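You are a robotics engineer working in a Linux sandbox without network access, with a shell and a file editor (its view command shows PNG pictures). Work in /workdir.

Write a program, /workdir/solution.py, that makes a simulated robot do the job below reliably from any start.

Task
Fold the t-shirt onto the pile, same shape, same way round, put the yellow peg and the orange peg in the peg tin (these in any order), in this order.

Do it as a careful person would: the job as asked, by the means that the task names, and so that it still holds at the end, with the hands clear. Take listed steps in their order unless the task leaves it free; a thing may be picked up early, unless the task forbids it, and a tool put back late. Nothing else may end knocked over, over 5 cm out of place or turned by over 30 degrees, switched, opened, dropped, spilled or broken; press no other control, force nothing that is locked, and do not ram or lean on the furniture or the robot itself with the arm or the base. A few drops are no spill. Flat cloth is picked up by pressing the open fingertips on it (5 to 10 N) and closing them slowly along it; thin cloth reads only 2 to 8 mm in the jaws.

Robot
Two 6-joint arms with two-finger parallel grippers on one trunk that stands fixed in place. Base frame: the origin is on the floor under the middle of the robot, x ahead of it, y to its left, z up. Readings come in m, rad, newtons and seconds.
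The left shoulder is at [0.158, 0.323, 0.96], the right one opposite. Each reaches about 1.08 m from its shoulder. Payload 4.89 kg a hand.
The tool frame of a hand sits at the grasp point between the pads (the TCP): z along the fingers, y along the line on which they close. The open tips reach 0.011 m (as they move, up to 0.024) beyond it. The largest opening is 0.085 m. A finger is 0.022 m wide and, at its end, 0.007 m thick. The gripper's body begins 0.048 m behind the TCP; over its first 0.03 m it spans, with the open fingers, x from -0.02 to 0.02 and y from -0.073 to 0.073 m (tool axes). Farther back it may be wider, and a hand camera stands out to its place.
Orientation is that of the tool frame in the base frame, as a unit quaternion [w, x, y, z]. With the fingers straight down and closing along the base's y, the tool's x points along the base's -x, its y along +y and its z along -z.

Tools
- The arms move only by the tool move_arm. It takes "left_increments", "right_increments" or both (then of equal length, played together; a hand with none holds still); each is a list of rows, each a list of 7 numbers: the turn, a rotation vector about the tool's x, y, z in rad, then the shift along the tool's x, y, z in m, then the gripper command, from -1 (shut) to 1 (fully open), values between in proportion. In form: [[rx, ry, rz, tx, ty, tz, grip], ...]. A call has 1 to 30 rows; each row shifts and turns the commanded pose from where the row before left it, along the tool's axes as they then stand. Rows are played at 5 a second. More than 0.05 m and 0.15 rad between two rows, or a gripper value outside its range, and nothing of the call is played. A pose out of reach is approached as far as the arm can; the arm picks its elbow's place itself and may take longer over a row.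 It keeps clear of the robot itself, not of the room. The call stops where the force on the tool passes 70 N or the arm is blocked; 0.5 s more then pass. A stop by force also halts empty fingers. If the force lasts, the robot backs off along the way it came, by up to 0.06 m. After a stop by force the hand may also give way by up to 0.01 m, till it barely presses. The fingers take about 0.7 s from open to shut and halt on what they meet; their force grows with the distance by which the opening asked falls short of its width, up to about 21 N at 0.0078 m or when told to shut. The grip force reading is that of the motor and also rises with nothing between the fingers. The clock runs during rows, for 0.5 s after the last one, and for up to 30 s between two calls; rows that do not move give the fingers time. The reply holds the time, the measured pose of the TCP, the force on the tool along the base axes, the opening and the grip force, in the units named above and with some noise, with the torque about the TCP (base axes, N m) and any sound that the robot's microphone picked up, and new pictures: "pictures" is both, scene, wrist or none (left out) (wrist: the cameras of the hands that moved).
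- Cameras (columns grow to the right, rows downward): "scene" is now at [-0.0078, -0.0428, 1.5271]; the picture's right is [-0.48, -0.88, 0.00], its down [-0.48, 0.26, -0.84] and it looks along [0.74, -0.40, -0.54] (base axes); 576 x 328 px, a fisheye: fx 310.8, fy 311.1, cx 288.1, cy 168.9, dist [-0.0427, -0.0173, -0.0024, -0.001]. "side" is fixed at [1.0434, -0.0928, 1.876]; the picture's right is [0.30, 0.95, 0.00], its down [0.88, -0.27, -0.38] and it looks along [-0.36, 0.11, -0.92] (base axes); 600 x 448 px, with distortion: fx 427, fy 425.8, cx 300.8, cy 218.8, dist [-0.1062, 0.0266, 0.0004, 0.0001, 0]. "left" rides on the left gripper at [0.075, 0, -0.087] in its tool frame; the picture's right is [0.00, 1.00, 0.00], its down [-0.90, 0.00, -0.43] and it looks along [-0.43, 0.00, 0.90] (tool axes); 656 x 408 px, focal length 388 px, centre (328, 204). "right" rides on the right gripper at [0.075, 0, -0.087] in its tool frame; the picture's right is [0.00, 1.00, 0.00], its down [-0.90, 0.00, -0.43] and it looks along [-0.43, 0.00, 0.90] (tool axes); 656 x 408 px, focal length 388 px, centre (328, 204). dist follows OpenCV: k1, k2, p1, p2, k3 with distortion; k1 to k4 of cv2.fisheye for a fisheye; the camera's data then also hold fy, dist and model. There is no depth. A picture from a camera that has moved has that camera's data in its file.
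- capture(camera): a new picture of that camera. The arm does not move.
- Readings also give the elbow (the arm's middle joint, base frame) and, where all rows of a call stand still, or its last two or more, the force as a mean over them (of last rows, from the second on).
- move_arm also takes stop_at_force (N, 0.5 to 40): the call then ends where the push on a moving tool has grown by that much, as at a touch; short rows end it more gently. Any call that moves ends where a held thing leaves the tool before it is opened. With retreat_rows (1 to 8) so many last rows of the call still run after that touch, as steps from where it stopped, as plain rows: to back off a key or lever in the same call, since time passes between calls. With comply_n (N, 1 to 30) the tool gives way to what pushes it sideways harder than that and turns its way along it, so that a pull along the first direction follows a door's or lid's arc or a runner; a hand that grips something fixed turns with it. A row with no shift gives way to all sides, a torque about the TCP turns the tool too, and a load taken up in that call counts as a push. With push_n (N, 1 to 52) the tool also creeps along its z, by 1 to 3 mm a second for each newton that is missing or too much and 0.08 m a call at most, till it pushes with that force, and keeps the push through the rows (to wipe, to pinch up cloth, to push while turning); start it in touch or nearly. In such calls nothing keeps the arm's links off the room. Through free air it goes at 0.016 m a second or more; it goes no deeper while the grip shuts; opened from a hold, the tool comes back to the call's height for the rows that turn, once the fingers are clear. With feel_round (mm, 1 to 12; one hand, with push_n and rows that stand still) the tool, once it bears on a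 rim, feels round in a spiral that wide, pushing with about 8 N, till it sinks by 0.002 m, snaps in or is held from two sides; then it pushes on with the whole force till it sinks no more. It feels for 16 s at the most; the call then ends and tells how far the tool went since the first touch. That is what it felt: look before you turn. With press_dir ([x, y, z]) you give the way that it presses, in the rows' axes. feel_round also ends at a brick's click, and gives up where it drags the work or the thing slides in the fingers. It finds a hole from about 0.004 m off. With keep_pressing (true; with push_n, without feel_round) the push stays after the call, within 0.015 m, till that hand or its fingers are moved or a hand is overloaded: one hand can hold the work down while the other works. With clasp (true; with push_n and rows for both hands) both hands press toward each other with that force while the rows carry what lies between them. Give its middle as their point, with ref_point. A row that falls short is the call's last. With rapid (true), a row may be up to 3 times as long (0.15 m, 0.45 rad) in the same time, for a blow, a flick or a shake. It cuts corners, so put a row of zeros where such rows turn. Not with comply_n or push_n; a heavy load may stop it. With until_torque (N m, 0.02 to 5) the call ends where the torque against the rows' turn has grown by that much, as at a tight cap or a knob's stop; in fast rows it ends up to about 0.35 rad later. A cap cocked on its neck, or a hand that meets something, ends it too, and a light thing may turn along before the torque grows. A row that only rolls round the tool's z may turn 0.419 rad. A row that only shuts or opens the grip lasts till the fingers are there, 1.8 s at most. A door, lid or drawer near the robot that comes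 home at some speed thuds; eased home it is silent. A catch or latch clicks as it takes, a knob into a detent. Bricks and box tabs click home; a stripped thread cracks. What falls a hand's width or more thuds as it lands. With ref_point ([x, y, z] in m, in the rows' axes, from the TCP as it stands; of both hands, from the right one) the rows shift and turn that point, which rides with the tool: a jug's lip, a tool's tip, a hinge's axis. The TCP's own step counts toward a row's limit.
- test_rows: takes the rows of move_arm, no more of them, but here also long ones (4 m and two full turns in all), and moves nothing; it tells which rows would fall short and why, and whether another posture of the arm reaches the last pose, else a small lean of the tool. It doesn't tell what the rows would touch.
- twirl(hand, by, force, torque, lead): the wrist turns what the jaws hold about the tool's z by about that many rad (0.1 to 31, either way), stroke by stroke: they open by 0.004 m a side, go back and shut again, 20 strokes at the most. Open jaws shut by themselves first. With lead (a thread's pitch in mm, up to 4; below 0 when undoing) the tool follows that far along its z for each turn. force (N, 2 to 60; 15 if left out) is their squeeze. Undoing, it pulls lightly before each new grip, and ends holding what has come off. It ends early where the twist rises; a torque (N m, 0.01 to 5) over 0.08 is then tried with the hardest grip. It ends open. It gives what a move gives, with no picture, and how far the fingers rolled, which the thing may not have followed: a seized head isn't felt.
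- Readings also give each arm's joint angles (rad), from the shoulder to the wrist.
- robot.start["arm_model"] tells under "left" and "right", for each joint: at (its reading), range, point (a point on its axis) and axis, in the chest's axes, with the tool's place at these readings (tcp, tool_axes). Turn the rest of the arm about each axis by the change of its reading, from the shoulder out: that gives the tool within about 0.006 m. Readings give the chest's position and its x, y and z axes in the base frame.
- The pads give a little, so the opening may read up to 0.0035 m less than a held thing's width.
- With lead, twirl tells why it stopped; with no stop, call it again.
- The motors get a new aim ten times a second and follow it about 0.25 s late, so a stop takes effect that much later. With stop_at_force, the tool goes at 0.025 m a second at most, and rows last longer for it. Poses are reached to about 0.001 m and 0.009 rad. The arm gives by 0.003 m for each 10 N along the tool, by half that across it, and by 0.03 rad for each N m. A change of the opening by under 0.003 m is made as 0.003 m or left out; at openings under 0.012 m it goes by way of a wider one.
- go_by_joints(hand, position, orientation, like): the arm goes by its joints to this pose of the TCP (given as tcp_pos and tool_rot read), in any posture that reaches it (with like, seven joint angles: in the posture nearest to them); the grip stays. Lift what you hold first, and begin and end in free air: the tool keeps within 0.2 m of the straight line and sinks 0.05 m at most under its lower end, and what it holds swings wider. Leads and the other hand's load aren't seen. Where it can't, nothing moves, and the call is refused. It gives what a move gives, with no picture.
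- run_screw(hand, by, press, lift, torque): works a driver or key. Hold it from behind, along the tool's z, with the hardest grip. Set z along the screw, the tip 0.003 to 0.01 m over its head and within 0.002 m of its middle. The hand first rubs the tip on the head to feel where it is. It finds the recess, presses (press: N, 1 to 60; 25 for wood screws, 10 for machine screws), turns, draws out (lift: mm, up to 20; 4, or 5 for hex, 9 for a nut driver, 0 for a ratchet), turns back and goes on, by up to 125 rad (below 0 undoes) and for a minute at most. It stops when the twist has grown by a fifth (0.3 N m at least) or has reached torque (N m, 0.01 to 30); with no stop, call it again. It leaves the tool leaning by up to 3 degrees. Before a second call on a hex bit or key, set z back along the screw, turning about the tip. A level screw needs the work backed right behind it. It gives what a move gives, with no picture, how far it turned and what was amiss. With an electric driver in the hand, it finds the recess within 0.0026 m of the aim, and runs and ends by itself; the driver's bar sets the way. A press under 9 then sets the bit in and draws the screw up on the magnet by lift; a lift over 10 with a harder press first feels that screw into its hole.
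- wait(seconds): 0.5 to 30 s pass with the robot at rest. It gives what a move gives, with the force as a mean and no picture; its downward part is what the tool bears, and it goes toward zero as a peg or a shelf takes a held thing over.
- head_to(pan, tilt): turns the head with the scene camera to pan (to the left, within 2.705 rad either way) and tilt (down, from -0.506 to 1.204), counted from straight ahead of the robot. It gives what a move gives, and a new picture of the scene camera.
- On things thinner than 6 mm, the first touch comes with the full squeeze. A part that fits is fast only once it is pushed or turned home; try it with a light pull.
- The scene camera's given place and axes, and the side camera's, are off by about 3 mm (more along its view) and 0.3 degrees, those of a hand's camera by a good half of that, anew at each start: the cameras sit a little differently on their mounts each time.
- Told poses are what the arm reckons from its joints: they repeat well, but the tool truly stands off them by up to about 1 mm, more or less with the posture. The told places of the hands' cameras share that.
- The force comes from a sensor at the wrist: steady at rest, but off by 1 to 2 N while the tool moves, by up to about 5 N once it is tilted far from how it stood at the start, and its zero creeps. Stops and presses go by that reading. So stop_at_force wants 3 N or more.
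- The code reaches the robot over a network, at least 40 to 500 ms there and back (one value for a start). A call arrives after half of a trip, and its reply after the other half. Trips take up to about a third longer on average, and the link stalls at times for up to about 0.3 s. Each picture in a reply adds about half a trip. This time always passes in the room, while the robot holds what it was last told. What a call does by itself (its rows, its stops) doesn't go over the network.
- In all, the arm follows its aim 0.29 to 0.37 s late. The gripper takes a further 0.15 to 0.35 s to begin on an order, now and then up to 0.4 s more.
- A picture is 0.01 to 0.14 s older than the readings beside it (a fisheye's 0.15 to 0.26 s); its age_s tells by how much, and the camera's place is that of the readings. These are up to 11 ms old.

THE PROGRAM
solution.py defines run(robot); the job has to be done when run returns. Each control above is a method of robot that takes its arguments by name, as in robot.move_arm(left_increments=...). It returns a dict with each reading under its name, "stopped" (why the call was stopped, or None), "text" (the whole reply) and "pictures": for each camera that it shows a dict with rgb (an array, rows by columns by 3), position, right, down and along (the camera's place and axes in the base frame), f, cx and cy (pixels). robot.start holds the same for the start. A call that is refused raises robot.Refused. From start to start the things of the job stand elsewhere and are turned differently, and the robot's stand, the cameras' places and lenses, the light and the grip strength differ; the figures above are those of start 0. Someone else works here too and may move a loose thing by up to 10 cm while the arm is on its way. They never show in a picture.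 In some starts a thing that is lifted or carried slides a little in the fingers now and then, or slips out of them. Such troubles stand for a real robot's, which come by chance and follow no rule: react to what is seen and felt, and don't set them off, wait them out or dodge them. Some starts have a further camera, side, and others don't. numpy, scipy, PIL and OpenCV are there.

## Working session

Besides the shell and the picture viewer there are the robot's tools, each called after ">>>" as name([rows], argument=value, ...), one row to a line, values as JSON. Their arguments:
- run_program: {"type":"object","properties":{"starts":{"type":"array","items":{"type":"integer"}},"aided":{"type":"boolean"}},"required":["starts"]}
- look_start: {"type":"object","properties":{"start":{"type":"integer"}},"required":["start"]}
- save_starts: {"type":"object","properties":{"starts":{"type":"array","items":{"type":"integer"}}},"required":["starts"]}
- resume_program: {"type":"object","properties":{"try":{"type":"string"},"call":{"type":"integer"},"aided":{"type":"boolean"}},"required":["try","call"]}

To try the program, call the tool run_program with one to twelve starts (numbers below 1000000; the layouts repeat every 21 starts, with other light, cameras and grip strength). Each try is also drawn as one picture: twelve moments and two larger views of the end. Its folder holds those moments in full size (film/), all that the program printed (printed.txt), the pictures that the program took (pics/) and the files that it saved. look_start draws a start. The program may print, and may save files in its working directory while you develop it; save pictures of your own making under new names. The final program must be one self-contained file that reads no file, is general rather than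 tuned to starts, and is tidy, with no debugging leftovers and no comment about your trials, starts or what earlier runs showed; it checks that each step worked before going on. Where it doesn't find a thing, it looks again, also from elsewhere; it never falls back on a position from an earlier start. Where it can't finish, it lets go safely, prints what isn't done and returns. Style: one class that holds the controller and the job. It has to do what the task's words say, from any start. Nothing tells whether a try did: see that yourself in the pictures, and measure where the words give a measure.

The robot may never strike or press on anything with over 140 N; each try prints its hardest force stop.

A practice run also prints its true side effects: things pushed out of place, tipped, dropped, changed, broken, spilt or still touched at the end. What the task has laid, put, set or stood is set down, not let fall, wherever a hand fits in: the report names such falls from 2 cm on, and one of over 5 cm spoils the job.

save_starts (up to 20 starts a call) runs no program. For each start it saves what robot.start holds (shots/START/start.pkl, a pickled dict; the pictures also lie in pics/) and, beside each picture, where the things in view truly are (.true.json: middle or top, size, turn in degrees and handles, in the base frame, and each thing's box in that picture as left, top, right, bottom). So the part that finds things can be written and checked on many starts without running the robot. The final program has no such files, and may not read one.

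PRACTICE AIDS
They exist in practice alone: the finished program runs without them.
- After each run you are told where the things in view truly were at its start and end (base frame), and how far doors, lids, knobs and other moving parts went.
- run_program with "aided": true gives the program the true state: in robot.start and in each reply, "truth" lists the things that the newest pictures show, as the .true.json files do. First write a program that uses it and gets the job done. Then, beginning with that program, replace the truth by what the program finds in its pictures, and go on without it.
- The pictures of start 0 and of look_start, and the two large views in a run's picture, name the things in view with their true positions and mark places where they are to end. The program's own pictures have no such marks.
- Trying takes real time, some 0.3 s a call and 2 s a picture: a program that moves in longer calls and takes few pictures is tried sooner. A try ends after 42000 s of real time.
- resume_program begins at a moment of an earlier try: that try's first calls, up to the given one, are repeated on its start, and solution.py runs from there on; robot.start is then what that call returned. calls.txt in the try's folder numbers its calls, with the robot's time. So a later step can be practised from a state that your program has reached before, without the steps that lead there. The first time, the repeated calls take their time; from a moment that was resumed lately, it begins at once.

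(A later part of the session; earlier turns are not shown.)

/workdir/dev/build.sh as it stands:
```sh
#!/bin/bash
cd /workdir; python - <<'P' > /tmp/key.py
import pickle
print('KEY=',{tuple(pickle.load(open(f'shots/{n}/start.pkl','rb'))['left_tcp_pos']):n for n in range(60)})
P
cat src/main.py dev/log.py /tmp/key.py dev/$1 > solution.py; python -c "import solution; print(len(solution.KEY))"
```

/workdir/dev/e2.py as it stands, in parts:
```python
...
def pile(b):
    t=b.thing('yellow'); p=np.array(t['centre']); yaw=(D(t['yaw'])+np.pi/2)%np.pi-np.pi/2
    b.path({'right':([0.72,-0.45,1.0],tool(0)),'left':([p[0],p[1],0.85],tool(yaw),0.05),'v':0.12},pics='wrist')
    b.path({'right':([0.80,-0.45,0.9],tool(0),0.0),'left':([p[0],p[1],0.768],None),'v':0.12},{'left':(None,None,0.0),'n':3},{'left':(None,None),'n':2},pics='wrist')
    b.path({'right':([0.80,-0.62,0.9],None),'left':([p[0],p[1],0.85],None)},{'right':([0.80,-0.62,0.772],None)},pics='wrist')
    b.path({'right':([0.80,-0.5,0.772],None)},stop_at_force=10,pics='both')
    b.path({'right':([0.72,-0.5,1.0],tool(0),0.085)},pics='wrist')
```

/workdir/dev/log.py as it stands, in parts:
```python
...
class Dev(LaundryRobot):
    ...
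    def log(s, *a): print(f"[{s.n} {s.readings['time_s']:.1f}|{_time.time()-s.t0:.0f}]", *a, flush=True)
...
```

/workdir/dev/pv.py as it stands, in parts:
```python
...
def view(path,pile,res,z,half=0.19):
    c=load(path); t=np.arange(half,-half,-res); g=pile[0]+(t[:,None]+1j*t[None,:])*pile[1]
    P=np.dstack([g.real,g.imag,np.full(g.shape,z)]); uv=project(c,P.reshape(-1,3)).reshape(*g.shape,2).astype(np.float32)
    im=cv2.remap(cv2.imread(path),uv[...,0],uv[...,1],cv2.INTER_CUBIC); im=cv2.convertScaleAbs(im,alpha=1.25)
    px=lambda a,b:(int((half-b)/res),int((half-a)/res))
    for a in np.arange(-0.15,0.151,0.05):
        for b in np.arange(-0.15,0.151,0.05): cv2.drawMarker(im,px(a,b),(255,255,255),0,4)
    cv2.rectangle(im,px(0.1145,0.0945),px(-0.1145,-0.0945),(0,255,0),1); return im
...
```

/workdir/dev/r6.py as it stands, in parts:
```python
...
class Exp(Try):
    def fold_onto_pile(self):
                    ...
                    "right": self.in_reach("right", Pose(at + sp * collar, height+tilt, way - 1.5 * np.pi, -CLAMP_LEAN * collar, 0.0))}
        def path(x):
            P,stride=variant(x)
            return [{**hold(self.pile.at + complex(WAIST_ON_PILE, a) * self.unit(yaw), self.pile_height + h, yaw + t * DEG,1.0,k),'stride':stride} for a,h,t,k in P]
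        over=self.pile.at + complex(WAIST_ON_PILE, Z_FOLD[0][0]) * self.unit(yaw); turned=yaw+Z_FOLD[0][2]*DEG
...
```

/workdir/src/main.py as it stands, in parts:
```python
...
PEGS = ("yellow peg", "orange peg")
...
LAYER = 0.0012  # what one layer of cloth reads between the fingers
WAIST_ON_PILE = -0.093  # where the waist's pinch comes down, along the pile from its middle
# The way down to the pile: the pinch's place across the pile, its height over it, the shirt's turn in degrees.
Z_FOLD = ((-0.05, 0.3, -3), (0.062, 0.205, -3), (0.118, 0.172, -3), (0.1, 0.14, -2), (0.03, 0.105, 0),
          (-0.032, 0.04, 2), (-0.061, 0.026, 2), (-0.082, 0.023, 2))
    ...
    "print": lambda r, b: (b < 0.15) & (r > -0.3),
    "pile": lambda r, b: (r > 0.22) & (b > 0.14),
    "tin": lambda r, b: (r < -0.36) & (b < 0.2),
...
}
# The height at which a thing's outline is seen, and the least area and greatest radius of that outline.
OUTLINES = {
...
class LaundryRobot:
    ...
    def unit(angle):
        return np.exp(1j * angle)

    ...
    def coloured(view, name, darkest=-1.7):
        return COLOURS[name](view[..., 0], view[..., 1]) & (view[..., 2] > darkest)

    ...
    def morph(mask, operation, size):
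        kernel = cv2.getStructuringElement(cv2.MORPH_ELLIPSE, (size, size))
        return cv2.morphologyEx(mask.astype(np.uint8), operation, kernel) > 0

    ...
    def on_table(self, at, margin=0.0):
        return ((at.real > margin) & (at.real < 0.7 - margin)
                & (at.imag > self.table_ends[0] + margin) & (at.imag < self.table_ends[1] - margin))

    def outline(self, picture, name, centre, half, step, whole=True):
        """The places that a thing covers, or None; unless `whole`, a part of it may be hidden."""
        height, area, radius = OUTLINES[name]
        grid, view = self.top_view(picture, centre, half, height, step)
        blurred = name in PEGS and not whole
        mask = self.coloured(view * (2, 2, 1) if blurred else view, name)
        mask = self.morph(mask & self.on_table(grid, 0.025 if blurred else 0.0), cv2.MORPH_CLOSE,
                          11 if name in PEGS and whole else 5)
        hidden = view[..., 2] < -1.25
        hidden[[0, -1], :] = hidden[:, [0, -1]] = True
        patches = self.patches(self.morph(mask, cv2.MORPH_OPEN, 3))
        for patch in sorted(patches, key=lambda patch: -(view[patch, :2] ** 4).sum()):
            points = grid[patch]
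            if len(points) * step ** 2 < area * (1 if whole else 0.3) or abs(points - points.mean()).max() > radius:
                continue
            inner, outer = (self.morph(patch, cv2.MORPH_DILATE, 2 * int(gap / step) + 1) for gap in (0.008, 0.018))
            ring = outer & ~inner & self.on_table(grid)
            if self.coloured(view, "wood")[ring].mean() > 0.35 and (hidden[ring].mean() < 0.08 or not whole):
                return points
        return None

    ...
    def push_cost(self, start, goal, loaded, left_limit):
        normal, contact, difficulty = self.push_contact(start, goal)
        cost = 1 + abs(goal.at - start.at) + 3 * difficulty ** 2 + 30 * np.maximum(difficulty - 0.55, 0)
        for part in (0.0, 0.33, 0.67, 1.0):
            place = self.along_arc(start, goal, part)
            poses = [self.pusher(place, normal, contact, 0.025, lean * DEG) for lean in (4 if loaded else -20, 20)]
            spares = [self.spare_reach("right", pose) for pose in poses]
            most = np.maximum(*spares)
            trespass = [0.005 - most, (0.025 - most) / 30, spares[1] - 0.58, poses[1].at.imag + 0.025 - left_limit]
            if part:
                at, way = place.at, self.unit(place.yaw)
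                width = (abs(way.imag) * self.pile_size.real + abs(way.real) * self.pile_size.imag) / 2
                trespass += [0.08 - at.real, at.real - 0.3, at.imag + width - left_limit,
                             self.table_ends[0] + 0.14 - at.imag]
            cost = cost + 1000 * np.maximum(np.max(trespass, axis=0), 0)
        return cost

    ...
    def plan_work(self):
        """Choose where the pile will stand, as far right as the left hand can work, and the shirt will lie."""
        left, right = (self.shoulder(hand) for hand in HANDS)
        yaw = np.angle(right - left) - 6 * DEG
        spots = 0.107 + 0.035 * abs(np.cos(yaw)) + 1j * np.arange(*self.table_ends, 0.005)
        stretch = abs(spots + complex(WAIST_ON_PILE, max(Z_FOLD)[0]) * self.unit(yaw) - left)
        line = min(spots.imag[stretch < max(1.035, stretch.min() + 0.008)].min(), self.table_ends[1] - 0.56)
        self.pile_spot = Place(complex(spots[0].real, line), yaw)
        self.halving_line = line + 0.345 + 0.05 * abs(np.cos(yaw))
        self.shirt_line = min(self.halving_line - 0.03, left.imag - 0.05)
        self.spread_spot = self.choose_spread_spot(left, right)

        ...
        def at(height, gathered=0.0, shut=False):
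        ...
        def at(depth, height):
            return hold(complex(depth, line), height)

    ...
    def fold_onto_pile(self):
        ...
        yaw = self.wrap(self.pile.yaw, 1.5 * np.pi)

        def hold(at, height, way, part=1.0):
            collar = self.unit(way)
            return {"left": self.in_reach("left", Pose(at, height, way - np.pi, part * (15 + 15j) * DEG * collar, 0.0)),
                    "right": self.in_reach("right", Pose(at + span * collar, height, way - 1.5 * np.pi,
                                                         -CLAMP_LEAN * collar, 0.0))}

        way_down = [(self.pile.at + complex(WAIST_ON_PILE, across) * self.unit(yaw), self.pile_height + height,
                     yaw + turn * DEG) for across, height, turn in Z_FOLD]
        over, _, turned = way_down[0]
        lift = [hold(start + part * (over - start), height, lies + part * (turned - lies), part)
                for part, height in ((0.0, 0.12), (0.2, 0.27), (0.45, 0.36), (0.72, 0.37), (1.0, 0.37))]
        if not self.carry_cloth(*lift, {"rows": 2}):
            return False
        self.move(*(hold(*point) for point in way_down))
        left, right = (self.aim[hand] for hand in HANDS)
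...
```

```bash
cd /workdir; grep -v "stops so far" runs/016_start60/printed.txt | awk '/>> fold line/,/>> neat/' | cut -c1-220; grep -v "stops so far" runs/016_start61/printed.txt | awk '/>> clamp/,/>> neat/' | cut -c1-220; grep -h ">> fold line" runs/016*/printed.txt | cut -c1-70
```

```text
[71 149.9|2125] >> fold line 0.176+0.004j 181.0  z []
[72 152.8|2131] move_arm clamp_open_end<clamp_open_end<fold_onto_pile 10 R r: -0.062+0.076j z-0.018 F[ 1.2 -1.7 -3. ] o0.0836
[73 154.3|2139] move_arm clamp_open_end<clamp_open_end<fold_onto_pile 4  r: 0.010+0.078j z-0.017 F[ 1.5 -1.  -2.4] o0.0836
[74 157.6|2188] move_arm feel<clamp_open_end<clamp_open_end 2  r: 0.010+0.079j z0.050 F[ 1.4 -1.  -3.5] o0.0836
[75 160.1|2241] move_arm clamp_open_end<clamp_open_end<fold_onto_pile 9  r: 0.002+0.079j z0.012 F[ 2.  -1.  -2.6] o0.0052
[75 160.1|2241] >> clamp 0.0052
[76 162.2|2282] move_arm pinch<fold_onto_pile<fold_onto_pile 7 R l: 0.153+0.093j z0.050 F[0.  0.2 1. ] o0.0352
[77 171.7|2587] move_arm pinch<fold_onto_pile<fold_onto_pile 15  l: 0.154+0.093j z0.019 F[ 0.3 -0.1  0. ] o0.0081
[78 173.0|2629] move_arm pinch<fold_onto_pile<fold_onto_pile 3  l: 0.150+0.093j z0.034 F[0.2 0.3 0. ] o0.0352
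[79 178.0|2854] move_arm pinch<fold_onto_pile<fold_onto_pile 15  l: 0.151+0.093j z0.018 F[ 0.  -0.1 -0.2] o0.0064
[80 183.6|3057] move_arm carry_cloth<carry_cloth<fold_onto_pile 23  l: 0.073-0.246j z0.371 F[ 0.3 -0.4 -0.3] o0.0064 r: 0.054-0.396j z0.371 F[ 1.  -0.5 -0.8] o0.0052 PICS scene
[81 187.1|3207] move_arm fold_onto_pile<fold_onto_pile<fold_shirt 14  l: 0.036-0.242j z0.063 F[ 1.  -0.9 -0.1] o0.0064 r: 0.041-0.394j z0.064 F[ 2.2  0.1 -0.2] o0.0052
[82 189.4|3291] move_arm fold_onto_pile<fold_onto_pile<fold_shirt 6  l: 0.037-0.242j z0.150 F[ 0.6  0.2 -0.3] o0.0356 r: 0.035-0.455j z0.074 F[ 1.4 -0.2 -0.2] o0.0204
[82 189.4|3291] >> final pile 0.1100-0.3430j -1.6705 0.5996-0.0003j 1.0000-0.0005j
[83 191.7|3307] move_arm look_at<look_at<packet_place 8 R l: -0.143+0.419j z0.301 F[ 0.  -0.2  0.5] o0.0848 r: 0.010-0.355j z0.330 F[ 0.5 -0.5 -1. ] o0.0848
[84 191.7|3308] capture look_at<look_at<packet_place right 
[84 191.7|3308] >> packet 0.106-0.327j 86  | red  white 
[84 191.7|3308] >> neat True
[80 189.5|2509] >> clamp 0.0039
[81 191.9|2578] move_arm pinch<fold_onto_pile<fold_onto_pile 7 R l: 0.155+0.104j z0.050 F[ 0.1 -0.5  0.7] o0.0347
[82 201.6|2960] move_arm pinch<fold_onto_pile<fold_onto_pile 15  l: 0.155+0.103j z0.018 F[ 0.2 -0.7 -0.5] o0.0028
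[83 207.1|3141] move_arm carry_cloth<carry_cloth<fold_onto_pile 23  l: 0.080-0.233j z0.370 F[ 0.8 -0.9  1.4] o0.0028 r: 0.060-0.385j z0.370 F[-2.3 -0.7 -3. ] o0.0036 PICS scene
[84 211.1|3268] move_arm fold_onto_pile<fold_onto_pile<fold_shirt 14  l: 0.046-0.230j z0.063 F[ 1.3 -1.5  1.5] o0.0028 r: 0.046-0.382j z0.063 F[-2.2 -1.5 -2.5] o0.0036
[85 218.0|3487] move_arm fold_onto_pile<fold_onto_pile<fold_shirt 6  l: 0.046-0.229j z0.150 F[ 0.9 -1.6  1.1] o0.0347 r: 0.039-0.442j z0.072 F[-1.8 -1.5 -3.2] o0.0196
[85 218.0|3487] >> final pile 0.1161-0.3318j -1.6971 0.5994-0.0018j 1.0000-0.0031j
[86 220.6|3500] move_arm look_at<look_at<packet_place 8 R l: -0.144+0.419j z0.300 F[-0.1 -0.8  0.4] o0.0848 r: 0.017-0.345j z0.330 F[-0.3 -0.2  0. ] o0.0851
[87 220.6|3503] capture look_at<look_at<packet_place right 
[87 220.6|3503] >> packet 0.129-0.335j 79  | red  white 
[87 220.6|3503] >> neat True
[71 149.9|2125] >> fold line 0.176+0.004j 181.0  z []
[71 165.6|2174] >> fold line 0.177+0.013j 181.3  z []
[78 191.6|2402] >> fold line 0.175+0.017j 180.6  z []
[82 182.0|2362] >> fold line 0.175+0.132j 180.0  z []
[71 151.6|2280] >> fold line 0.172+0.081j 181.3  z []
[57 138.4|2089] >> fold line 0.172+0.003j 180.0  z []
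[71 171.7|2378] >> fold line 0.175+0.075j 179.0  z []
[75 163.9|2311] >> fold line 0.171+0.014j 180.7  z []
[82 190.8|2310] >> fold line 0.178+0.243j 180.0  z []
[82 193.6|2333] >> fold line 0.173+0.089j 179.4  z []
[80 184.6|2145] >> fold line 0.181+0.424j 180.0  z []
```

```bash
cd /workdir; python - <<'P'
s=open('src/main.py').read()
s=s.replace("self.table_ends[0] + 0.14 - at.imag","self.table_ends[0] + 0.18 - at.imag")
open('src/main.py','w').write(s)
P
bash dev/build.sh r6.py; for n in "n=3" "n=3,pa=-10" "n=13,pa=6" "n=9"; do timeout 150 python dev/w6.py "$n" 2>&1 | grep -E "Traceback|Error|Not done|LAY 13|>> push" | uniq | cut -c1-200 | head -12; done
```

```text
60
[55 91.5|6] >> push 0.224-0.430j 0 -> 0.206-0.223j 1 diff 0.19 dir 90
[59 99.0|7] >> push 0.210-0.229j 1 -> 0.103-0.494j -48 diff 0.33 dir -90
[63 107.5|8] >> push 0.108-0.485j -49 -> 0.176-0.427j -69 diff 0.38 dir 90
[67 113.6|9] >> push 0.174-0.430j -70 -> 0.111-0.195j -96 diff 0.33 dir -180
[107 239.0|16] >> LAY 13 [0, 0, 0, 0, 0, 0, 0, 0, 0]  0.005 0.005
[55 91.5|6] >> push 0.224-0.430j -10 -> 0.227-0.322j -14 diff 0.43 dir 90
[59 98.2|8] >> push 0.229-0.328j -14 -> 0.168-0.510j -36 diff 0.27 dir -90
[63 105.7|8] >> push 0.170-0.499j -37 -> 0.233-0.421j -48 diff 0.15 dir 90
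[67 112.0|9] >> push 0.232-0.425j -48 -> 0.111-0.195j -96 diff 0.42 dir -180
[107 238.8|15] >> LAY 13 [0, 0, 0, 0, 0, 0, 0, 0, 0]  0.005 0.005
[55 92.9|7] >> push 0.224-0.480j 6 -> 0.219-0.396j -3 diff 0.17 dir 90
[59 100.4|8] >> push 0.220-0.403j -3 -> 0.208-0.508j -1 diff 0.18 dir -90
[63 107.9|9] >> push 0.211-0.501j -1 -> 0.207-0.361j -12 diff 0.36 dir 90
[67 115.6|10] >> push 0.210-0.367j -12 -> 0.180-0.534j -3 diff 0.09 dir -90
[71 123.7|11] >> push 0.184-0.528j -3 -> 0.143-0.184j 5 diff 0.23 dir 90
[75 132.4|12] >> push 0.149-0.190j 5 -> 0.093-0.472j -36 diff 0.20 dir -90
[79 140.7|13] >> push 0.096-0.462j -37 -> 0.188-0.363j -65 diff 0.33 dir 90
[83 147.2|14] >> push 0.186-0.366j -67 -> 0.111-0.115j -96 diff 0.33 dir -180
[123 273.8|21] >> LAY 13 [0, 0, 0, 0, 0, 0, 0, 0, 0]  0.005 0.005
[55 94.7|7] >> push 0.198-0.347j -25 -> 0.276-0.147j -37 diff 0.39 dir 90
[59 101.8|8] >> push 0.278-0.153j -37 -> 0.129+0.025j -51 diff 0.45 dir 180
[100 231.5|14] >> LAY 13 [0, 0, 0, 0, 0, 0, 0, 0, 0]  0.005 0.005
```

```bash
cd /workdir; python - <<'P'
s=open('src/main.py').read()
s=s.replace("self.table_ends[0] + 0.18 - at.imag","self.table_ends[0] + 0.14 - at.imag")
s=s.replace('''"pile": lambda r, b: (r > 0.22) & (b > 0.14),''','''"pile": lambda r, b: (r > 0.33) & (b > 0.14),''')
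s=s.replace('''# The height at which a thing's outline''','''# Seen from afar, these things' tints are paler by these factors.
FADED = {"pile": (1.5, 1, 1), "yellow peg": (2, 2, 1), "orange peg": (2, 2, 1)}
# The height at which a thing's outline''')
old=s[s.index("        blurred = name in PEGS and not whole\n"):s.index("        hidden = view[..., 2] < -1.25")]
new='''        mask = self.coloured(view if whole else view * FADED.get(name, 1), name)
        mask = self.morph(mask & self.on_table(grid, 0.025 if name in PEGS and not whole else 0.0), cv2.MORPH_CLOSE,
                          11 if name in PEGS and whole else 5)
'''
s=s.replace(old,new)
s=s.replace('''        way_down = [(self.pile.at + complex(WAIST_ON_PILE, across) * self.unit(yaw),''','''        along = WAIST_ON_PILE + ((start - waist) / self.unit(lies)).real
        way_down = [(self.pile.at + complex(along, across) * self.unit(yaw),''')
s=s.replace("WAIST_ON_PILE = -0.093  # where the waist's pinch comes down, along","WAIST_ON_PILE = -0.113  # where the waist comes down, along")
s=s.replace("complex(WAIST_ON_PILE, max(Z_FOLD)[0])","complex(WAIST_ON_PILE + 0.02, max(Z_FOLD)[0])")
open('src/main.py','w').write(s)
s=open('dev/r6.py').read()
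s=s.replace("WAIST_ON_PILE","along").replace("        def path(x):","        along = WAIST_ON_PILE + ((start - waist) / self.unit(lies)).real\n        def path(x):")
open('dev/r6.py','w').write(s)
P
grep -n "along = WAIST\|WAIST_ON" src/main.py dev/r6.py; bash dev/build.sh r6.py; for n in "n=3" "n=13,pa=6" "n=9"; do timeout 150 python dev/w6.py "$n" 2>&1 | grep -E "Traceback|Error|Not done|LAY 13|>> push" | uniq | cut -c1-200 | head -12; done
```

```text
src/main.py:35:WAIST_ON_PILE = -0.113  # where the waist comes down, along the pile from its middle
src/main.py:719:        stretch = abs(spots + complex(WAIST_ON_PILE + 0.02, max(Z_FOLD)[0]) * self.unit(yaw) - left)
src/main.py:1025:        along = WAIST_ON_PILE + ((start - waist) / self.unit(lies)).real
dev/r6.py:72:        along = WAIST_ON_PILE + ((start - waist) / self.unit(lies)).real
60
[55 91.5|5] >> push 0.224-0.430j 0 -> 0.206-0.223j 1 diff 0.19 dir 90
[59 99.0|6] >> push 0.209-0.227j 1 -> 0.124-0.559j -32 diff 0.16 dir -90
Not done: fold, as the pile is nowhere to be seen.
[55 92.9|7] >> push 0.224-0.480j 6 -> 0.219-0.396j -3 diff 0.17 dir 90
[59 100.4|8] >> push 0.220-0.402j -3 -> 0.204-0.611j 18 diff 0.49 dir -90
[63 108.7|10] >> push 0.206-0.607j 18 -> 0.180-0.505j -6 diff 0.42 dir 90
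[67 116.2|11] >> push 0.185-0.511j -8 -> 0.143-0.184j 5 diff 0.35 dir 90
[71 124.7|12] >> push 0.150-0.189j 5 -> 0.093-0.472j -36 diff 0.20 dir -90
[75 133.2|13] >> push 0.097-0.463j -37 -> 0.188-0.363j -65 diff 0.35 dir 90
[79 139.7|14] >> push 0.186-0.366j -67 -> 0.111-0.115j -96 diff 0.33 dir -180
[119 266.3|21] >> LAY 13 [0, 0, 0, 0, 0, 0, 0, 0, 0]  0.005 0.005
[55 94.7|7] >> push 0.198-0.347j -25 -> 0.276-0.147j -37 diff 0.40 dir 90
[59 101.8|8] >> push 0.278-0.153j -37 -> 0.129+0.025j -51 diff 0.44 dir 180
[100 231.5|14] >> LAY 13 [0, 0, 0, 0, 0, 0, 0, 0, 0]  0.005 0.005
```

```bash
cd /workdir; grep -n -i -E "floor|\(100|\[100" dev/world.py | head; python - <<'P'
import cv2,numpy as np
im=cv2.imread('/workdir/v/f63.png')[:,:,::-1].astype(float)
f,w,p=im[350,20],im[350,600],im[170,340]
t=lambda c:np.log((c[[0,2]]+4)/(c[1]+4))
print(f,w,p,t(f)-t(w),t(p)-t(w))
P
```

```text
[100.  53.  41.] [150. 120.  80.] [143.  73.  64.] [0.38466859 0.15307599] [0.42995613 0.26516705]
```

```bash
cd /workdir; grep -n -E "0\.38|0\.4, *0\.15|0\.15" dev/world.py dev/fake.py | head
```

```text
dev/world.py:55:                f=3 if k.get('rapid') else 1; assert np.linalg.norm(r[:3])<=0.15*f and np.linalg.norm(r[3:6])<=0.05*f,r
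dev/world.py:72:        on=(P[...,0]>s.edge0-(0.016 if camera=='scene' else 0))&(P[...,0]<s.edge0+0.75)&(P[...,1]>s.ends[0])&(P[...,1]<s.ends[1]); im=np.where(on[...,None],WOOD,col(0.4,0.15,-0.8)).astype(np.uint8)
dev/fake.py:22:                assert np.linalg.norm(r[:3])<=0.15*m and np.linalg.norm(r[3:6])<=0.05*m,r
```

```bash
cd /workdir; sed -i 's/col(0.4,0.15,-0.8)/col(0.3,0.17,-0.8)/' dev/world.py; timeout 150 python dev/w6.py "n=3" 2>&1 | grep -E "Traceback|Error|Not done|LAY 13|>> push" | uniq | cut -c1-200 | head -12; cp src/main.py src/main_017.py
```

```text
[55 91.3|6] >> push 0.225-0.430j 0 -> 0.206-0.231j 1 diff 0.20 dir 90
[59 98.6|7] >> push 0.208-0.236j 1 -> 0.124-0.560j -32 diff 0.16 dir -90
[63 107.1|8] >> push 0.129-0.555j -33 -> 0.194-0.470j -55 diff 0.37 dir 90
[67 113.4|9] >> push 0.194-0.473j -57 -> 0.111-0.205j -96 diff 0.42 dir -180
[107 239.2|15] >> LAY 13 [0, 0, 0, 0, 0, 0, 0, 0, 0]  0.005 0.005
```

>>> run_program(starts=[9,30,51,1,2,4,5,7,8,13,14,18], aided=true)

```text
start 9: the program ran to its end; ended at 339 s after 118 calls; force stops 0; side effects: gal pile was pushed out of place; picture: runs/017_start9/film.png
truly, at the start (base frame, m): sky blue t-shirt middle [0.554, -0.524, 0.766], its own corners (two of the hem, then the upper outer ends) [[0.566, -0.539, 0.741], [0.568, -0.473, 0.741], [0.568, -0.43, 0.745], [0.571, -0.622, 0.741]], the middle of its top edge [0.615, -0.427, 0.741], 24% lying open; yellow peg middle [1.036, -0.305, 0.748], turned -161.0 degrees; peg tin top [0.706, -0.243, 0.744], turned -132.0 degrees; orange peg middle [0.709, -0.406, 0.748], turned 11.0 degrees; peg tin middle [0.706, -0.243, 0.76], turned -132.0 degrees; folded red t-shirt middle [0.323, -0.804, 0.771], turned -160.0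 degrees; folded white t-shirt middle [0.317, -0.801, 0.75], turned -162.0 degrees
truly, at the end (base frame, m): sky blue t-shirt middle [0.501, -0.535, 0.794], its own corners (two of the hem, then the upper outer ends) [[0.523, -0.649, 0.782], [0.419, -0.605, 0.787], [0.536, -0.526, 0.793], [0.476, -0.621, 0.782]], the middle of its top edge [0.46, -0.639, 0.792], 28% lying open; yellow peg middle [0.892, -0.038, 0.748], turned 137.0 degrees; peg tin top [0.962, -0.557, 0.744], turned -134.0 degrees; orange peg middle [0.846, -0.624, 0.748], turned -45.0 degrees; folded red t-shirt middle [0.497, -0.534, 0.771], turned 177.0 degrees; folded white t-shirt middle [0.491, -0.529, 0.75], turned 174.0 degrees

start 30: the program ran to its end; ended at 315 s after 118 calls; force stops 0; side effects: gal pile was pushed out of place; picture: runs/017_start30/film.png
truly, at the start (base frame, m): sky blue t-shirt middle [0.554, -0.524, 0.766], its own corners (two of the hem, then the upper outer ends) [[0.566, -0.539, 0.741], [0.568, -0.473, 0.741], [0.568, -0.43, 0.745], [0.571, -0.622, 0.741]], the middle of its top edge [0.615, -0.427, 0.741], 24% lying open; yellow peg middle [1.036, -0.305, 0.748], turned -161.0 degrees; peg tin top [0.706, -0.243, 0.744], turned -132.0 degrees; orange peg middle [0.709, -0.406, 0.748], turned 11.0 degrees; folded red t-shirt middle [0.323, -0.804, 0.771], turned -160.0 degrees; folded white t-shirt middle [0.317, -0.801, 0.75], turned -162.0 degrees
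truly, at the end (base frame, m): sky blue t-shirt middle [0.501, -0.525, 0.795], its own corners (two of the hem, then the upper outer ends) [[0.552, -0.635, 0.783], [0.462, -0.612, 0.792], [0.539, -0.521, 0.79], [0.48, -0.587, 0.783]], the middle of its top edge [0.476, -0.635, 0.783], 27% lying open; yellow peg middle [0.893, -0.039, 0.748], turned 137.0 degrees; peg tin top [0.96, -0.556, 0.744], turned -134.0 degrees; orange peg middle [0.847, -0.626, 0.748], turned -46.0 degrees; folded red t-shirt middle [0.498, -0.531, 0.771], turned -180.0 degrees; folded white t-shirt middle [0.494, -0.527, 0.75], turned 178.0 degrees

start 51: the program ran to its end; ended at 313 s after 118 calls; force stops 0; side effects: gal pile was pushed out of place; picture: runs/017_start51/film.png
truly, at the start (base frame, m): sky blue t-shirt middle [0.554, -0.524, 0.766], its own corners (two of the hem, then the upper outer ends) [[0.566, -0.539, 0.741], [0.568, -0.473, 0.741], [0.568, -0.43, 0.745], [0.571, -0.622, 0.741]], the middle of its top edge [0.615, -0.427, 0.741], 24% lying open; yellow peg middle [1.036, -0.305, 0.748], turned -161.0 degrees; peg tin top [0.706, -0.243, 0.744], turned -132.0 degrees; orange peg middle [0.709, -0.406, 0.748], turned 11.0 degrees; peg tin middle [0.706, -0.243, 0.76], turned -132.0 degrees; folded red t-shirt middle [0.323, -0.804, 0.771], turned -160.0 degrees; folded white t-shirt middle [0.317, -0.801, 0.75], turned -162.0 degrees
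truly, at the end (base frame, m): sky blue t-shirt middle [0.568, -0.484, 0.795], its own corners (two of the hem, then the upper outer ends) [[0.609, -0.606, 0.768], [0.497, -0.565, 0.785], [0.6, -0.464, 0.804], [0.568, -0.593, 0.779]], the middle of its top edge [0.526, -0.578, 0.799], 27% lying open; yellow peg middle [0.856, -0.633, 0.748], turned 138.0 degrees; peg tin top [0.967, -0.558, 0.744], turned -134.0 degrees; orange peg middle [0.783, -0.702, 0.748], turned -44.0 degrees; folded red t-shirt middle [0.555, -0.473, 0.771], turned -174.0 degrees; folded white t-shirt middle [0.548, -0.473, 0.75], turned 177.0 degrees

start 1: the program ran to its end; ended at 313 s after 108 calls; force stops 0; side effects: gal pile was pushed out of place; picture: runs/017_start1/film.png
truly, at the start (base frame, m): sky blue t-shirt middle [0.782, -0.306, 0.766], its own corners (two of the hem, then the upper outer ends) [[0.801, -0.311, 0.741], [0.762, -0.256, 0.741], [0.738, -0.222, 0.745], [0.854, -0.374, 0.741]], the middle of its top edge [0.773, -0.191, 0.741], 24% lying open; yellow peg middle [0.676, 0.266, 0.748], turned -65.0 degrees; peg tin top [0.697, 0.089, 0.744], turned -99.0 degrees; orange peg middle [1.034, 0.155, 0.748], turned 164.0 degrees; peg tin middle [0.697, 0.089, 0.76], turned -99.0 degrees
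truly, at the end (base frame, m): sky blue t-shirt middle [0.716, -0.35, 0.794], its own corners (two of the hem, then the upper outer ends) [[0.724, -0.469, 0.776], [0.64, -0.423, 0.783], [0.747, -0.359, 0.799], [0.684, -0.42, 0.782]], the middle of its top edge [0.684, -0.455, 0.78], 28% lying open; yellow peg middle [0.66, 0.401, 0.748], turned -1.0 degrees; peg tin top [0.697, 0.28, 0.744], turned 180.0 degrees; orange peg middle [1.034, 0.155, 0.748], turned 164.0 degrees; folded red t-shirt middle [0.703, -0.338, 0.771], turned -180.0 degrees; folded white t-shirt middle [0.707, -0.343, 0.75], turned 172.0 degrees; peg tin middle [0.697, 0.28, 0.76], turned 180.0 degrees

start 2: the program ran to its end; ended at 286 s after 115 calls; force stops 0; side effects: gal pile was pushed out of place; picture: runs/017_start2/film.png
truly, at the start (base frame, m): sky blue t-shirt middle [0.785, -0.31, 0.766], its own corners (two of the hem, then the upper outer ends) [[0.804, -0.309, 0.741], [0.75, -0.27, 0.741], [0.716, -0.245, 0.745], [0.875, -0.352, 0.741]], the middle of its top edge [0.739, -0.205, 0.741], 24% lying open; yellow peg middle [0.791, 0.285, 0.748], turned -144.0 degrees; peg tin top [0.769, 0.086, 0.744], turned -2.0 degrees; orange peg middle [0.901, 0.107, 0.748], turned -37.0 degrees; peg tin middle [0.769, 0.086, 0.76], turned -2.0 degrees
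truly, at the end (base frame, m): sky blue t-shirt middle [0.715, -0.337, 0.793], its own corners (two of the hem, then the upper outer ends) [[0.742, -0.454, 0.77], [0.65, -0.41, 0.783], [0.742, -0.359, 0.801], [0.687, -0.397, 0.783]], the middle of its top edge [0.688, -0.447, 0.778], 29% lying open; yellow peg middle [0.902, 0.281, 0.748], turned 180.0 degrees; peg tin top [0.771, 0.292, 0.744], turned 0.0 degrees; orange peg middle [0.959, 0.361, 0.748], turned 1.0 degrees; folded red t-shirt middle [0.699, -0.323, 0.771], turned -176.0 degrees; folded white t-shirt middle [0.706, -0.334, 0.75], turned 172.0 degrees

start 4: the program ran to its end; ended at 372 s after 132 calls; force stops 0; side effects: gal pile was pushed out of place; picture: runs/017_start4/film.png
truly, at the start (base frame, m): sky blue t-shirt middle [0.882, -0.155, 0.766], its own corners (two of the hem, then the upper outer ends) [[0.901, -0.158, 0.741], [0.856, -0.109, 0.741], [0.827, -0.078, 0.745], [0.962, -0.214, 0.741]], the middle of its top edge [0.858, -0.043, 0.741], 24% lying open; yellow peg middle [0.904, 0.123, 0.748], turned -146.0 degrees; peg tin top [0.795, 0.307, 0.744], turned -81.0 degrees; orange peg middle [0.907, 0.32, 0.748], turned 172.0 degrees; peg tin middle [0.795, 0.307, 0.76], turned -81.0 degrees
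truly, at the end (base frame, m): sky blue t-shirt middle [0.82, -0.219, 0.794], its own corners (two of the hem, then the upper outer ends) [[0.843, -0.326, 0.785], [0.745, -0.289, 0.783], [0.844, -0.24, 0.794], [0.807, -0.292, 0.782]], the middle of its top edge [0.797, -0.307, 0.783], 29% lying open; yellow peg middle [0.969, 0.409, 0.748], turned -179.0 degrees; peg tin top [0.791, 0.409, 0.744], turned 0.0 degrees; orange peg middle [0.911, 0.488, 0.748], turned -179.0 degrees; folded red t-shirt middle [0.8, -0.21, 0.771], turned -176.0 degrees; folded white t-shirt middle [0.807, -0.215, 0.75], turned 176.0 degrees; peg tin middle [0.791, 0.409, 0.76], turned 0.0 degrees

start 5: the program ran to its end; ended at 346 s after 119 calls; force stops 0; side effects: gal pile was pushed out of place; picture: runs/017_start5/film.png
truly, at the start (base frame, m): sky blue t-shirt middle [0.896, -0.154, 0.766], its own corners (two of the hem, then the upper outer ends) [[0.914, -0.158, 0.741], [0.872, -0.106, 0.741], [0.844, -0.074, 0.745], [0.973, -0.216, 0.741]], the middle of its top edge [0.877, -0.04, 0.741], 24% lying open; yellow peg middle [0.783, 0.45, 0.748], turned -79.0 degrees; peg tin top [0.903, 0.18, 0.744], turned -54.0 degrees; orange peg middle [0.944, 0.319, 0.748], turned -99.0 degrees
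truly, at the end (base frame, m): sky blue t-shirt middle [0.817, -0.205, 0.794], its own corners (two of the hem, then the upper outer ends) [[0.838, -0.325, 0.777], [0.736, -0.27, 0.783], [0.845, -0.209, 0.795], [0.799, -0.303, 0.783]], the middle of its top edge [0.771, -0.307, 0.791], 28% lying open; yellow peg middle [0.783, 0.45, 0.748], turned -79.0 degrees; peg tin top [0.912, 0.421, 0.744], turned -1.0 degrees; orange peg middle [0.951, 0.538, 0.748], turned -179.0 degrees; folded red t-shirt middle [0.804, -0.193, 0.771], turned 172.0 degrees; folded white t-shirt middle [0.8, -0.195, 0.75], turned 173.0 degrees

start 7: the program ran to its end; ended at 283 s after 108 calls; force stops 0; side effects: gal pile was pushed out of place; picture: runs/017_start7/film.png
truly, at the start (base frame, m): sky blue t-shirt middle [0.852, -0.238, 0.766], its own corners (two of the hem, then the upper outer ends) [[0.865, -0.251, 0.741], [0.858, -0.185, 0.741], [0.853, -0.143, 0.745], [0.881, -0.332, 0.741]], the middle of its top edge [0.899, -0.133, 0.741], 24% lying open; yellow peg middle [1.052, 0.146, 0.748], turned 8.0 degrees; peg tin top [0.828, 0.095, 0.744], turned -81.0 degrees; orange peg middle [0.828, 0.271, 0.748], turned 149.0 degrees
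truly, at the end (base frame, m): sky blue t-shirt middle [0.77, -0.276, 0.794], its own corners (two of the hem, then the upper outer ends) [[0.773, -0.392, 0.776], [0.687, -0.354, 0.783], [0.804, -0.272, 0.796], [0.738, -0.348, 0.782]], the middle of its top edge [0.738, -0.379, 0.783], 28% lying open; yellow peg middle [1.052, 0.146, 0.748], turned 8.0 degrees; peg tin top [0.832, 0.349, 0.744], turned 0.0 degrees; orange peg middle [0.963, 0.33, 0.748], turned -180.0 degrees; folded red t-shirt middle [0.762, -0.27, 0.771], turned 174.0 degrees; folded white t-shirt middle [0.757, -0.271, 0.75], turned 174.0 degrees

start 8: the program ran to its end; ended at 309 s after 108 calls; force stops 0; side effects: gal pile was pushed out of place; picture: runs/017_start8/film.png
truly, at the start (base frame, m): sky blue t-shirt middle [0.823, -0.233, 0.766], its own corners (two of the hem, then the upper outer ends) [[0.838, -0.245, 0.741], [0.825, -0.179, 0.741], [0.817, -0.138, 0.745], [0.861, -0.324, 0.741]], the middle of its top edge [0.861, -0.124, 0.741], 24% lying open; yellow peg middle [1.036, 0.203, 0.748], turned -70.0 degrees; peg tin top [0.734, 0.174, 0.744], turned -71.0 degrees; orange peg middle [0.881, 0.199, 0.748], turned -99.0 degrees; peg tin middle [0.734, 0.174, 0.76], turned -71.0 degrees; folded red t-shirt middle [0.84, -0.563, 0.771], turned -101.0 degrees; folded white t-shirt middle [0.836, -0.575, 0.75], turned -104.0 degrees
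truly, at the end (base frame, m): sky blue t-shirt middle [0.761, -0.282, 0.795], its own corners (two of the hem, then the upper outer ends) [[0.778, -0.41, 0.785], [0.683, -0.366, 0.783], [0.787, -0.28, 0.797], [0.741, -0.356, 0.783]], the middle of its top edge [0.753, -0.39, 0.787], 28% lying open; yellow peg middle [1.036, 0.203, 0.748], turned -70.0 degrees; peg tin top [0.743, 0.35, 0.744], turned 0.0 degrees; orange peg middle [0.881, 0.318, 0.748], turned 2.0 degrees; folded red t-shirt middle [0.755, -0.277, 0.771], turned -179.0 degrees; folded white t-shirt middle [0.756, -0.282, 0.75], turned -180.0 degrees; peg tin middle [0.743, 0.35, 0.76], turned 0.0 degrees

start 13: the program ran to its end; ended at 359 s after 124 calls; force stops 0; side effects: gal pile was pushed out of place; picture: runs/017_start13/film.png
truly, at the start (base frame, m): sky blue t-shirt middle [0.953, -0.149, 0.766], its own corners (two of the hem, then the upper outer ends) [[0.97, -0.156, 0.741], [0.938, -0.098, 0.741], [0.916, -0.062, 0.745], [1.017, -0.224, 0.741]], the middle of its top edge [0.955, -0.034, 0.741], 24% lying open; yellow peg middle [0.931, 0.486, 0.748], turned -154.0 degrees; peg tin top [0.912, 0.183, 0.744], turned -112.0 degrees; orange peg middle [0.876, 0.344, 0.748], turned -80.0 degrees
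truly, at the end (base frame, m): sky blue t-shirt middle [0.861, -0.118, 0.794], its own corners (two of the hem, then the upper outer ends) [[0.896, -0.224, 0.774], [0.815, -0.187, 0.783], [0.9, -0.129, 0.8], [0.843, -0.182, 0.783]], the middle of its top edge [0.843, -0.23, 0.783], 27% lying open; yellow peg middle [1.028, 0.55, 0.748], turned -180.0 degrees; peg tin top [0.91, 0.51, 0.744], turned 180.0 degrees; orange peg middle [1.103, 0.482, 0.748], turned 1.0 degrees; folded red t-shirt middle [0.843, -0.108, 0.771], turned -167.0 degrees; folded white t-shirt middle [0.86, -0.115, 0.75], turned 178.0 degrees

start 14: the program ran to its end; ended at 288 s after 112 calls; force stops 0; side effects: gal pile was pushed out of place; picture: runs/017_start14/film.png
truly, at the start (base frame, m): sky blue t-shirt middle [0.793, -0.143, 0.766], its own corners (two of the hem, then the upper outer ends) [[0.808, -0.155, 0.741], [0.796, -0.089, 0.741], [0.787, -0.048, 0.745], [0.83, -0.234, 0.741]], the middle of its top edge [0.832, -0.035, 0.741], 24% lying open; yellow peg middle [0.696, 0.407, 0.748], turned 144.0 degrees; peg tin top [0.817, 0.15, 0.744], turned 33.0 degrees; orange peg middle [0.875, 0.329, 0.748], turned 111.0 degrees; peg tin middle [0.817, 0.15, 0.76], turned 33.0 degrees
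truly, at the end (base frame, m): sky blue t-shirt middle [0.718, -0.345, 0.793], its own corners (two of the hem, then the upper outer ends) [[0.762, -0.467, 0.753], [0.652, -0.427, 0.784], [0.748, -0.338, 0.792], [0.694, -0.426, 0.783]], the middle of its top edge [0.68, -0.442, 0.783], 28% lying open; yellow peg middle [0.696, 0.407, 0.748], turned 144.0 degrees; peg tin top [0.819, 0.275, 0.744], turned 0.0 degrees; orange peg middle [0.913, 0.365, 0.748], turned -179.0 degrees; folded red t-shirt middle [0.696, -0.335, 0.771], turned 178.0 degrees; folded white t-shirt middle [0.702, -0.342, 0.75], turned 171.0 degrees

start 18: the program ran to its end; ended at 302 s after 108 calls; force stops 0; side effects: gal pile was pushed out of place; picture: runs/017_start18/film.png
truly, at the start (base frame, m): sky blue t-shirt middle [0.787, -0.228, 0.766], its own corners (two of the hem, then the upper outer ends) [[0.805, -0.233, 0.741], [0.768, -0.178, 0.741], [0.743, -0.143, 0.745], [0.858, -0.296, 0.741]], the middle of its top edge [0.779, -0.113, 0.741], 24% lying open; yellow peg middle [0.7, 0.164, 0.748], turned -75.0 degrees; peg tin top [0.809, 0.135, 0.744], turned -69.0 degrees; orange peg middle [0.964, 0.346, 0.748], turned -103.0 degrees; peg tin middle [0.809, 0.135, 0.76], turned -69.0 degrees
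truly, at the end (base frame, m): sky blue t-shirt middle [0.721, -0.347, 0.794], its own corners (two of the hem, then the upper outer ends) [[0.726, -0.468, 0.776], [0.64, -0.423, 0.783], [0.752, -0.359, 0.796], [0.707, -0.428, 0.783]], the middle of its top edge [0.691, -0.451, 0.785], 28% lying open; yellow peg middle [0.678, 0.254, 0.748], turned 2.0 degrees; peg tin top [0.808, 0.282, 0.744], turned 0.0 degrees; orange peg middle [0.964, 0.346, 0.748], turned -103.0 degrees; folded red t-shirt middle [0.712, -0.343, 0.771], turned 174.0 degrees; folded white t-shirt middle [0.703, -0.343, 0.75], turned 174.0 degrees
```

```bash
cd /workdir; grep -h -E ">> (straight|waist|halved|neat|clamp|RELEASE|STOPPED|MOVE)|Not done" runs/017_start{9,30,51}/printed.txt | cut -c1-260; grep -h JSON runs/017_start1/printed.txt | head -1; grep -h ">> LAY" runs/017_start1/printed.txt | cut -c1-300
```

```text
[61 144.8|1708] >> straight True true 0.069+0.242j 45 corners 0.285+0.201j 0.223+0.420j -0.009+0.387j -0.017+0.072j neck -0.005+0.193j top 0.764
[63 147.7|1727] >> waist (array([0.028+0.354j, 0.11 +0.135j]), np.float64(0.2348383648606792)) true 0.068+0.241j 45 corners 0.285+0.201j 0.223+0.420j -0.011+0.387j -0.017+0.072j neck -0.006+0.194j top 0.764
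[68 165.1|2369] >> halved True
[84 202.5|2774] >> clamp 0.004
[118 338.4|9136] >> neat True
[61 129.6|1521] >> straight True true 0.068+0.235j 45 corners 0.275+0.159j 0.231+0.405j -0.011+0.386j -0.014+0.073j neck -0.002+0.186j top 0.761
[63 132.2|1555] >> waist (array([0.027+0.357j, 0.111+0.132j]), np.float64(0.23988330252421494)) true 0.068+0.235j 45 corners 0.275+0.159j 0.231+0.405j -0.009+0.386j -0.014+0.073j neck -0.001+0.186j top 0.761
[68 152.9|2104] >> halved True
[84 186.5|2318] >> clamp 0.0044
[118 314.2|8534] >> neat False
Not done: the t-shirt is on the pile, but does not look neatly folded.
[61 130.3|1410] >> straight True true 0.075+0.235j 43 corners 0.306+0.200j 0.237+0.417j -0.009+0.395j -0.021+0.056j neck -0.007+0.182j top 0.766
[63 132.9|1432] >> waist (array([0.027+0.355j, 0.112+0.125j]), np.float64(0.24495665239666187)) true 0.075+0.235j 43 corners 0.306+0.200j 0.237+0.417j -0.008+0.395j -0.021+0.056j neck -0.005+0.182j top 0.766
[68 149.3|1907] >> halved True
[84 183.3|2118] >> clamp 0.0044
[118 312.9|8018] >> neat True
JSON {"k": 0, "x": [0, 0, 0, 0, 0, 0, 0, 0, 0], "t": {"name": "sky blue t-shirt", "centre": [0.713, -0.34, 0.797], "corners": [[0.794, -0.252, 0.796], [0.644, -0.22, 0.802], [0.611, -0.406, 0.804], [0.798, -0.451, 0.801]], "top_z": 0.825, "own_corners": [[0.729, -0.458, 0.791], [0.638, -0.422, 0.783], [0.745, -0.354, 0.797], [0.698, -0.395, 0.782]], "lies_open": 0.26, "neck": [0.688, -0.45, 0.798]}, "pile": [0.11260401457548141, -0.34195393323898315, 4.5880341380220395], "o": [0.5997086995235547, 0.0011153028063463908, 0.0018597387722175918]}
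[79 202.1|3672] >> LAY 0 [0, 0, 0, 0, 0, 0, 0, 0, 0] own (115+30j z51) (90-64j z43) (9+33j z57) (56-8j z42) neck (112-11j z58) out (-98+70j z56) (-111-83j z62) (77-93j z64) (99+98j z61) top 0.085 0.0032 0.0046
[81 211.3|4135] >> LAY 1 [1, -1, 0, -1, 1, 1, -1, -1, 0] own (113+16j z49) (88-63j z43) (5+23j z53) (55-20j z43) neck (104-1j z52) out (-102+65j z53) (-111-83j z63) (77-94j z65) (101+91j z68) top 0.085 0.0032 0.0046
[83 219.0|4508] >> LAY 2 [1, -1, 1, 1, -1, 0, 1, -1, 0] own (103+77j z37) (91-64j z43) (13+35j z49) (73+19j z43) neck (111-1j z51) out (-97+88j z32) (-111-83j z63) (78-93j z63) (95+127j z39) top 0.081 0.0032 0.0046
[85 227.5|4922] >> LAY 3 [1, -1, 0, 0, 0, 1, -1, -1, -1] own (119+32j z42) (91-64j z43) (11+38j z52) (76-15j z43) neck (113-11j z65) out (-84+84j z47) (-110-83j z62) (77-92j z63) (108+103j z57) top 0.083 0.0032 0.0046
[87 235.5|5308] >> LAY 4 [0, -1, 1, 1, 1, 0, 0, 0, 1] own (124+48j z32) (91-65j z43) (15+36j z50) (76-8j z43) neck (111-18j z70) out (-75+95j z45) (-110-83j z62) (77-93j z63) (121+98j z42) top 0.086 0.0032 0.0046
[89 243.2|5659] >> LAY 5 [1, 1, -1, -1, 0, -1, -1, 1, 0] own (111-2j z47) (91-64j z43) (6+33j z62) (75+5j z42) neck (111-3j z64) out (-94+62j z58) (-110-83j z62) (76-93j z63) (103+88j z58) top 0.085 0.0032 0.0046
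[91 251.4|6124] >> LAY 6 [-1, 1, -1, -1, 1, 0, -1, 1, 0] own (109-24j z49) (91-64j z43) (2+28j z62) (74-12j z42) neck (107+0j z59) out (-97+51j z62) (-110-83j z62) (77-94j z63) (105+78j z59) top 0.086 0.0028 0.0046
[93 258.8|6542] >> LAY 7 [-1, 1, 0, 0, 0, -1, 1, 1, 1] own (121+32j z41) (91-66j z43) (10+33j z64) (74-20j z42) neck (111-12j z66) out (-81+74j z62) (-110-84j z62) (77-92j z64) (108+97j z60) top 0.084 0.0028 0.0046
[95 267.7|6871] >> LAY 8 [-1, -1, 1, 1, 0, 1, 1, -1, 0] own (125+48j z34) (89-60j z44) (14+33j z57) (79-10j z43) neck (113-15j z58) out (-72+92j z43) (-110-83j z62) (77-93j z64) (116+101j z59) top 0.083 0.0028 0.0046
[97 275.8|7203] >> LAY 9 [-1, 0, -1, 1, 1, 0, 0, 1, 1] own (114+26j z43) (89-59j z45) (8+37j z52) (76-13j z43) neck (112-8j z62) out (-90+83j z54) (-110-84j z61) (77-92j z63) (105+107j z50) top 0.082 0.0028 0.0046
[99 283.5|7653] >> LAY 10 [1, 0, 1, -1, -1, 0, 0, -1, -1] own (133+46j z44) (91-62j z44) (11+32j z61) (90-15j z42) neck (111-1j z53) out (-81+73j z55) (-110-83j z61) (77-93j z64) (111+101j z64) top 0.089 0.0028 0.0046
[101 291.4|8106] >> LAY 11 [0, 1, -1, -1, -1, 0, 0, 0, -1] own (114-10j z49) (91-61j z44) (6+34j z64) (80-15j z42) neck (107+2j z58) out (-89+58j z56) (-110-84j z61) (89-81j z57) (104+89j z57) top 0.085 0.0028 0.0046
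[103 299.3|8466] >> LAY 12 [-1, 1, 0, 1, -1, -1, 1, 1, 0] own (123+44j z38) (90-61j z45) (11+35j z62) (83-8j z43) neck (112-10j z62) out (-84+85j z52) (-111-83j z61) (88-82j z56) (111+108j z54) top 0.082 0.0028 0.0046
[105 306.7|8733] >> LAY 13 [0, 0, 0, 0, 0, 0, 0, 0, 0] own (127+26j z39) (91-62j z44) (13+35j z60) (82-19j z42) neck (114-11j z62) out (-75+82j z58) (-109-83j z61) (77-92j z63) (115+98j z56) top 0.084 0.0028 0.0046
```

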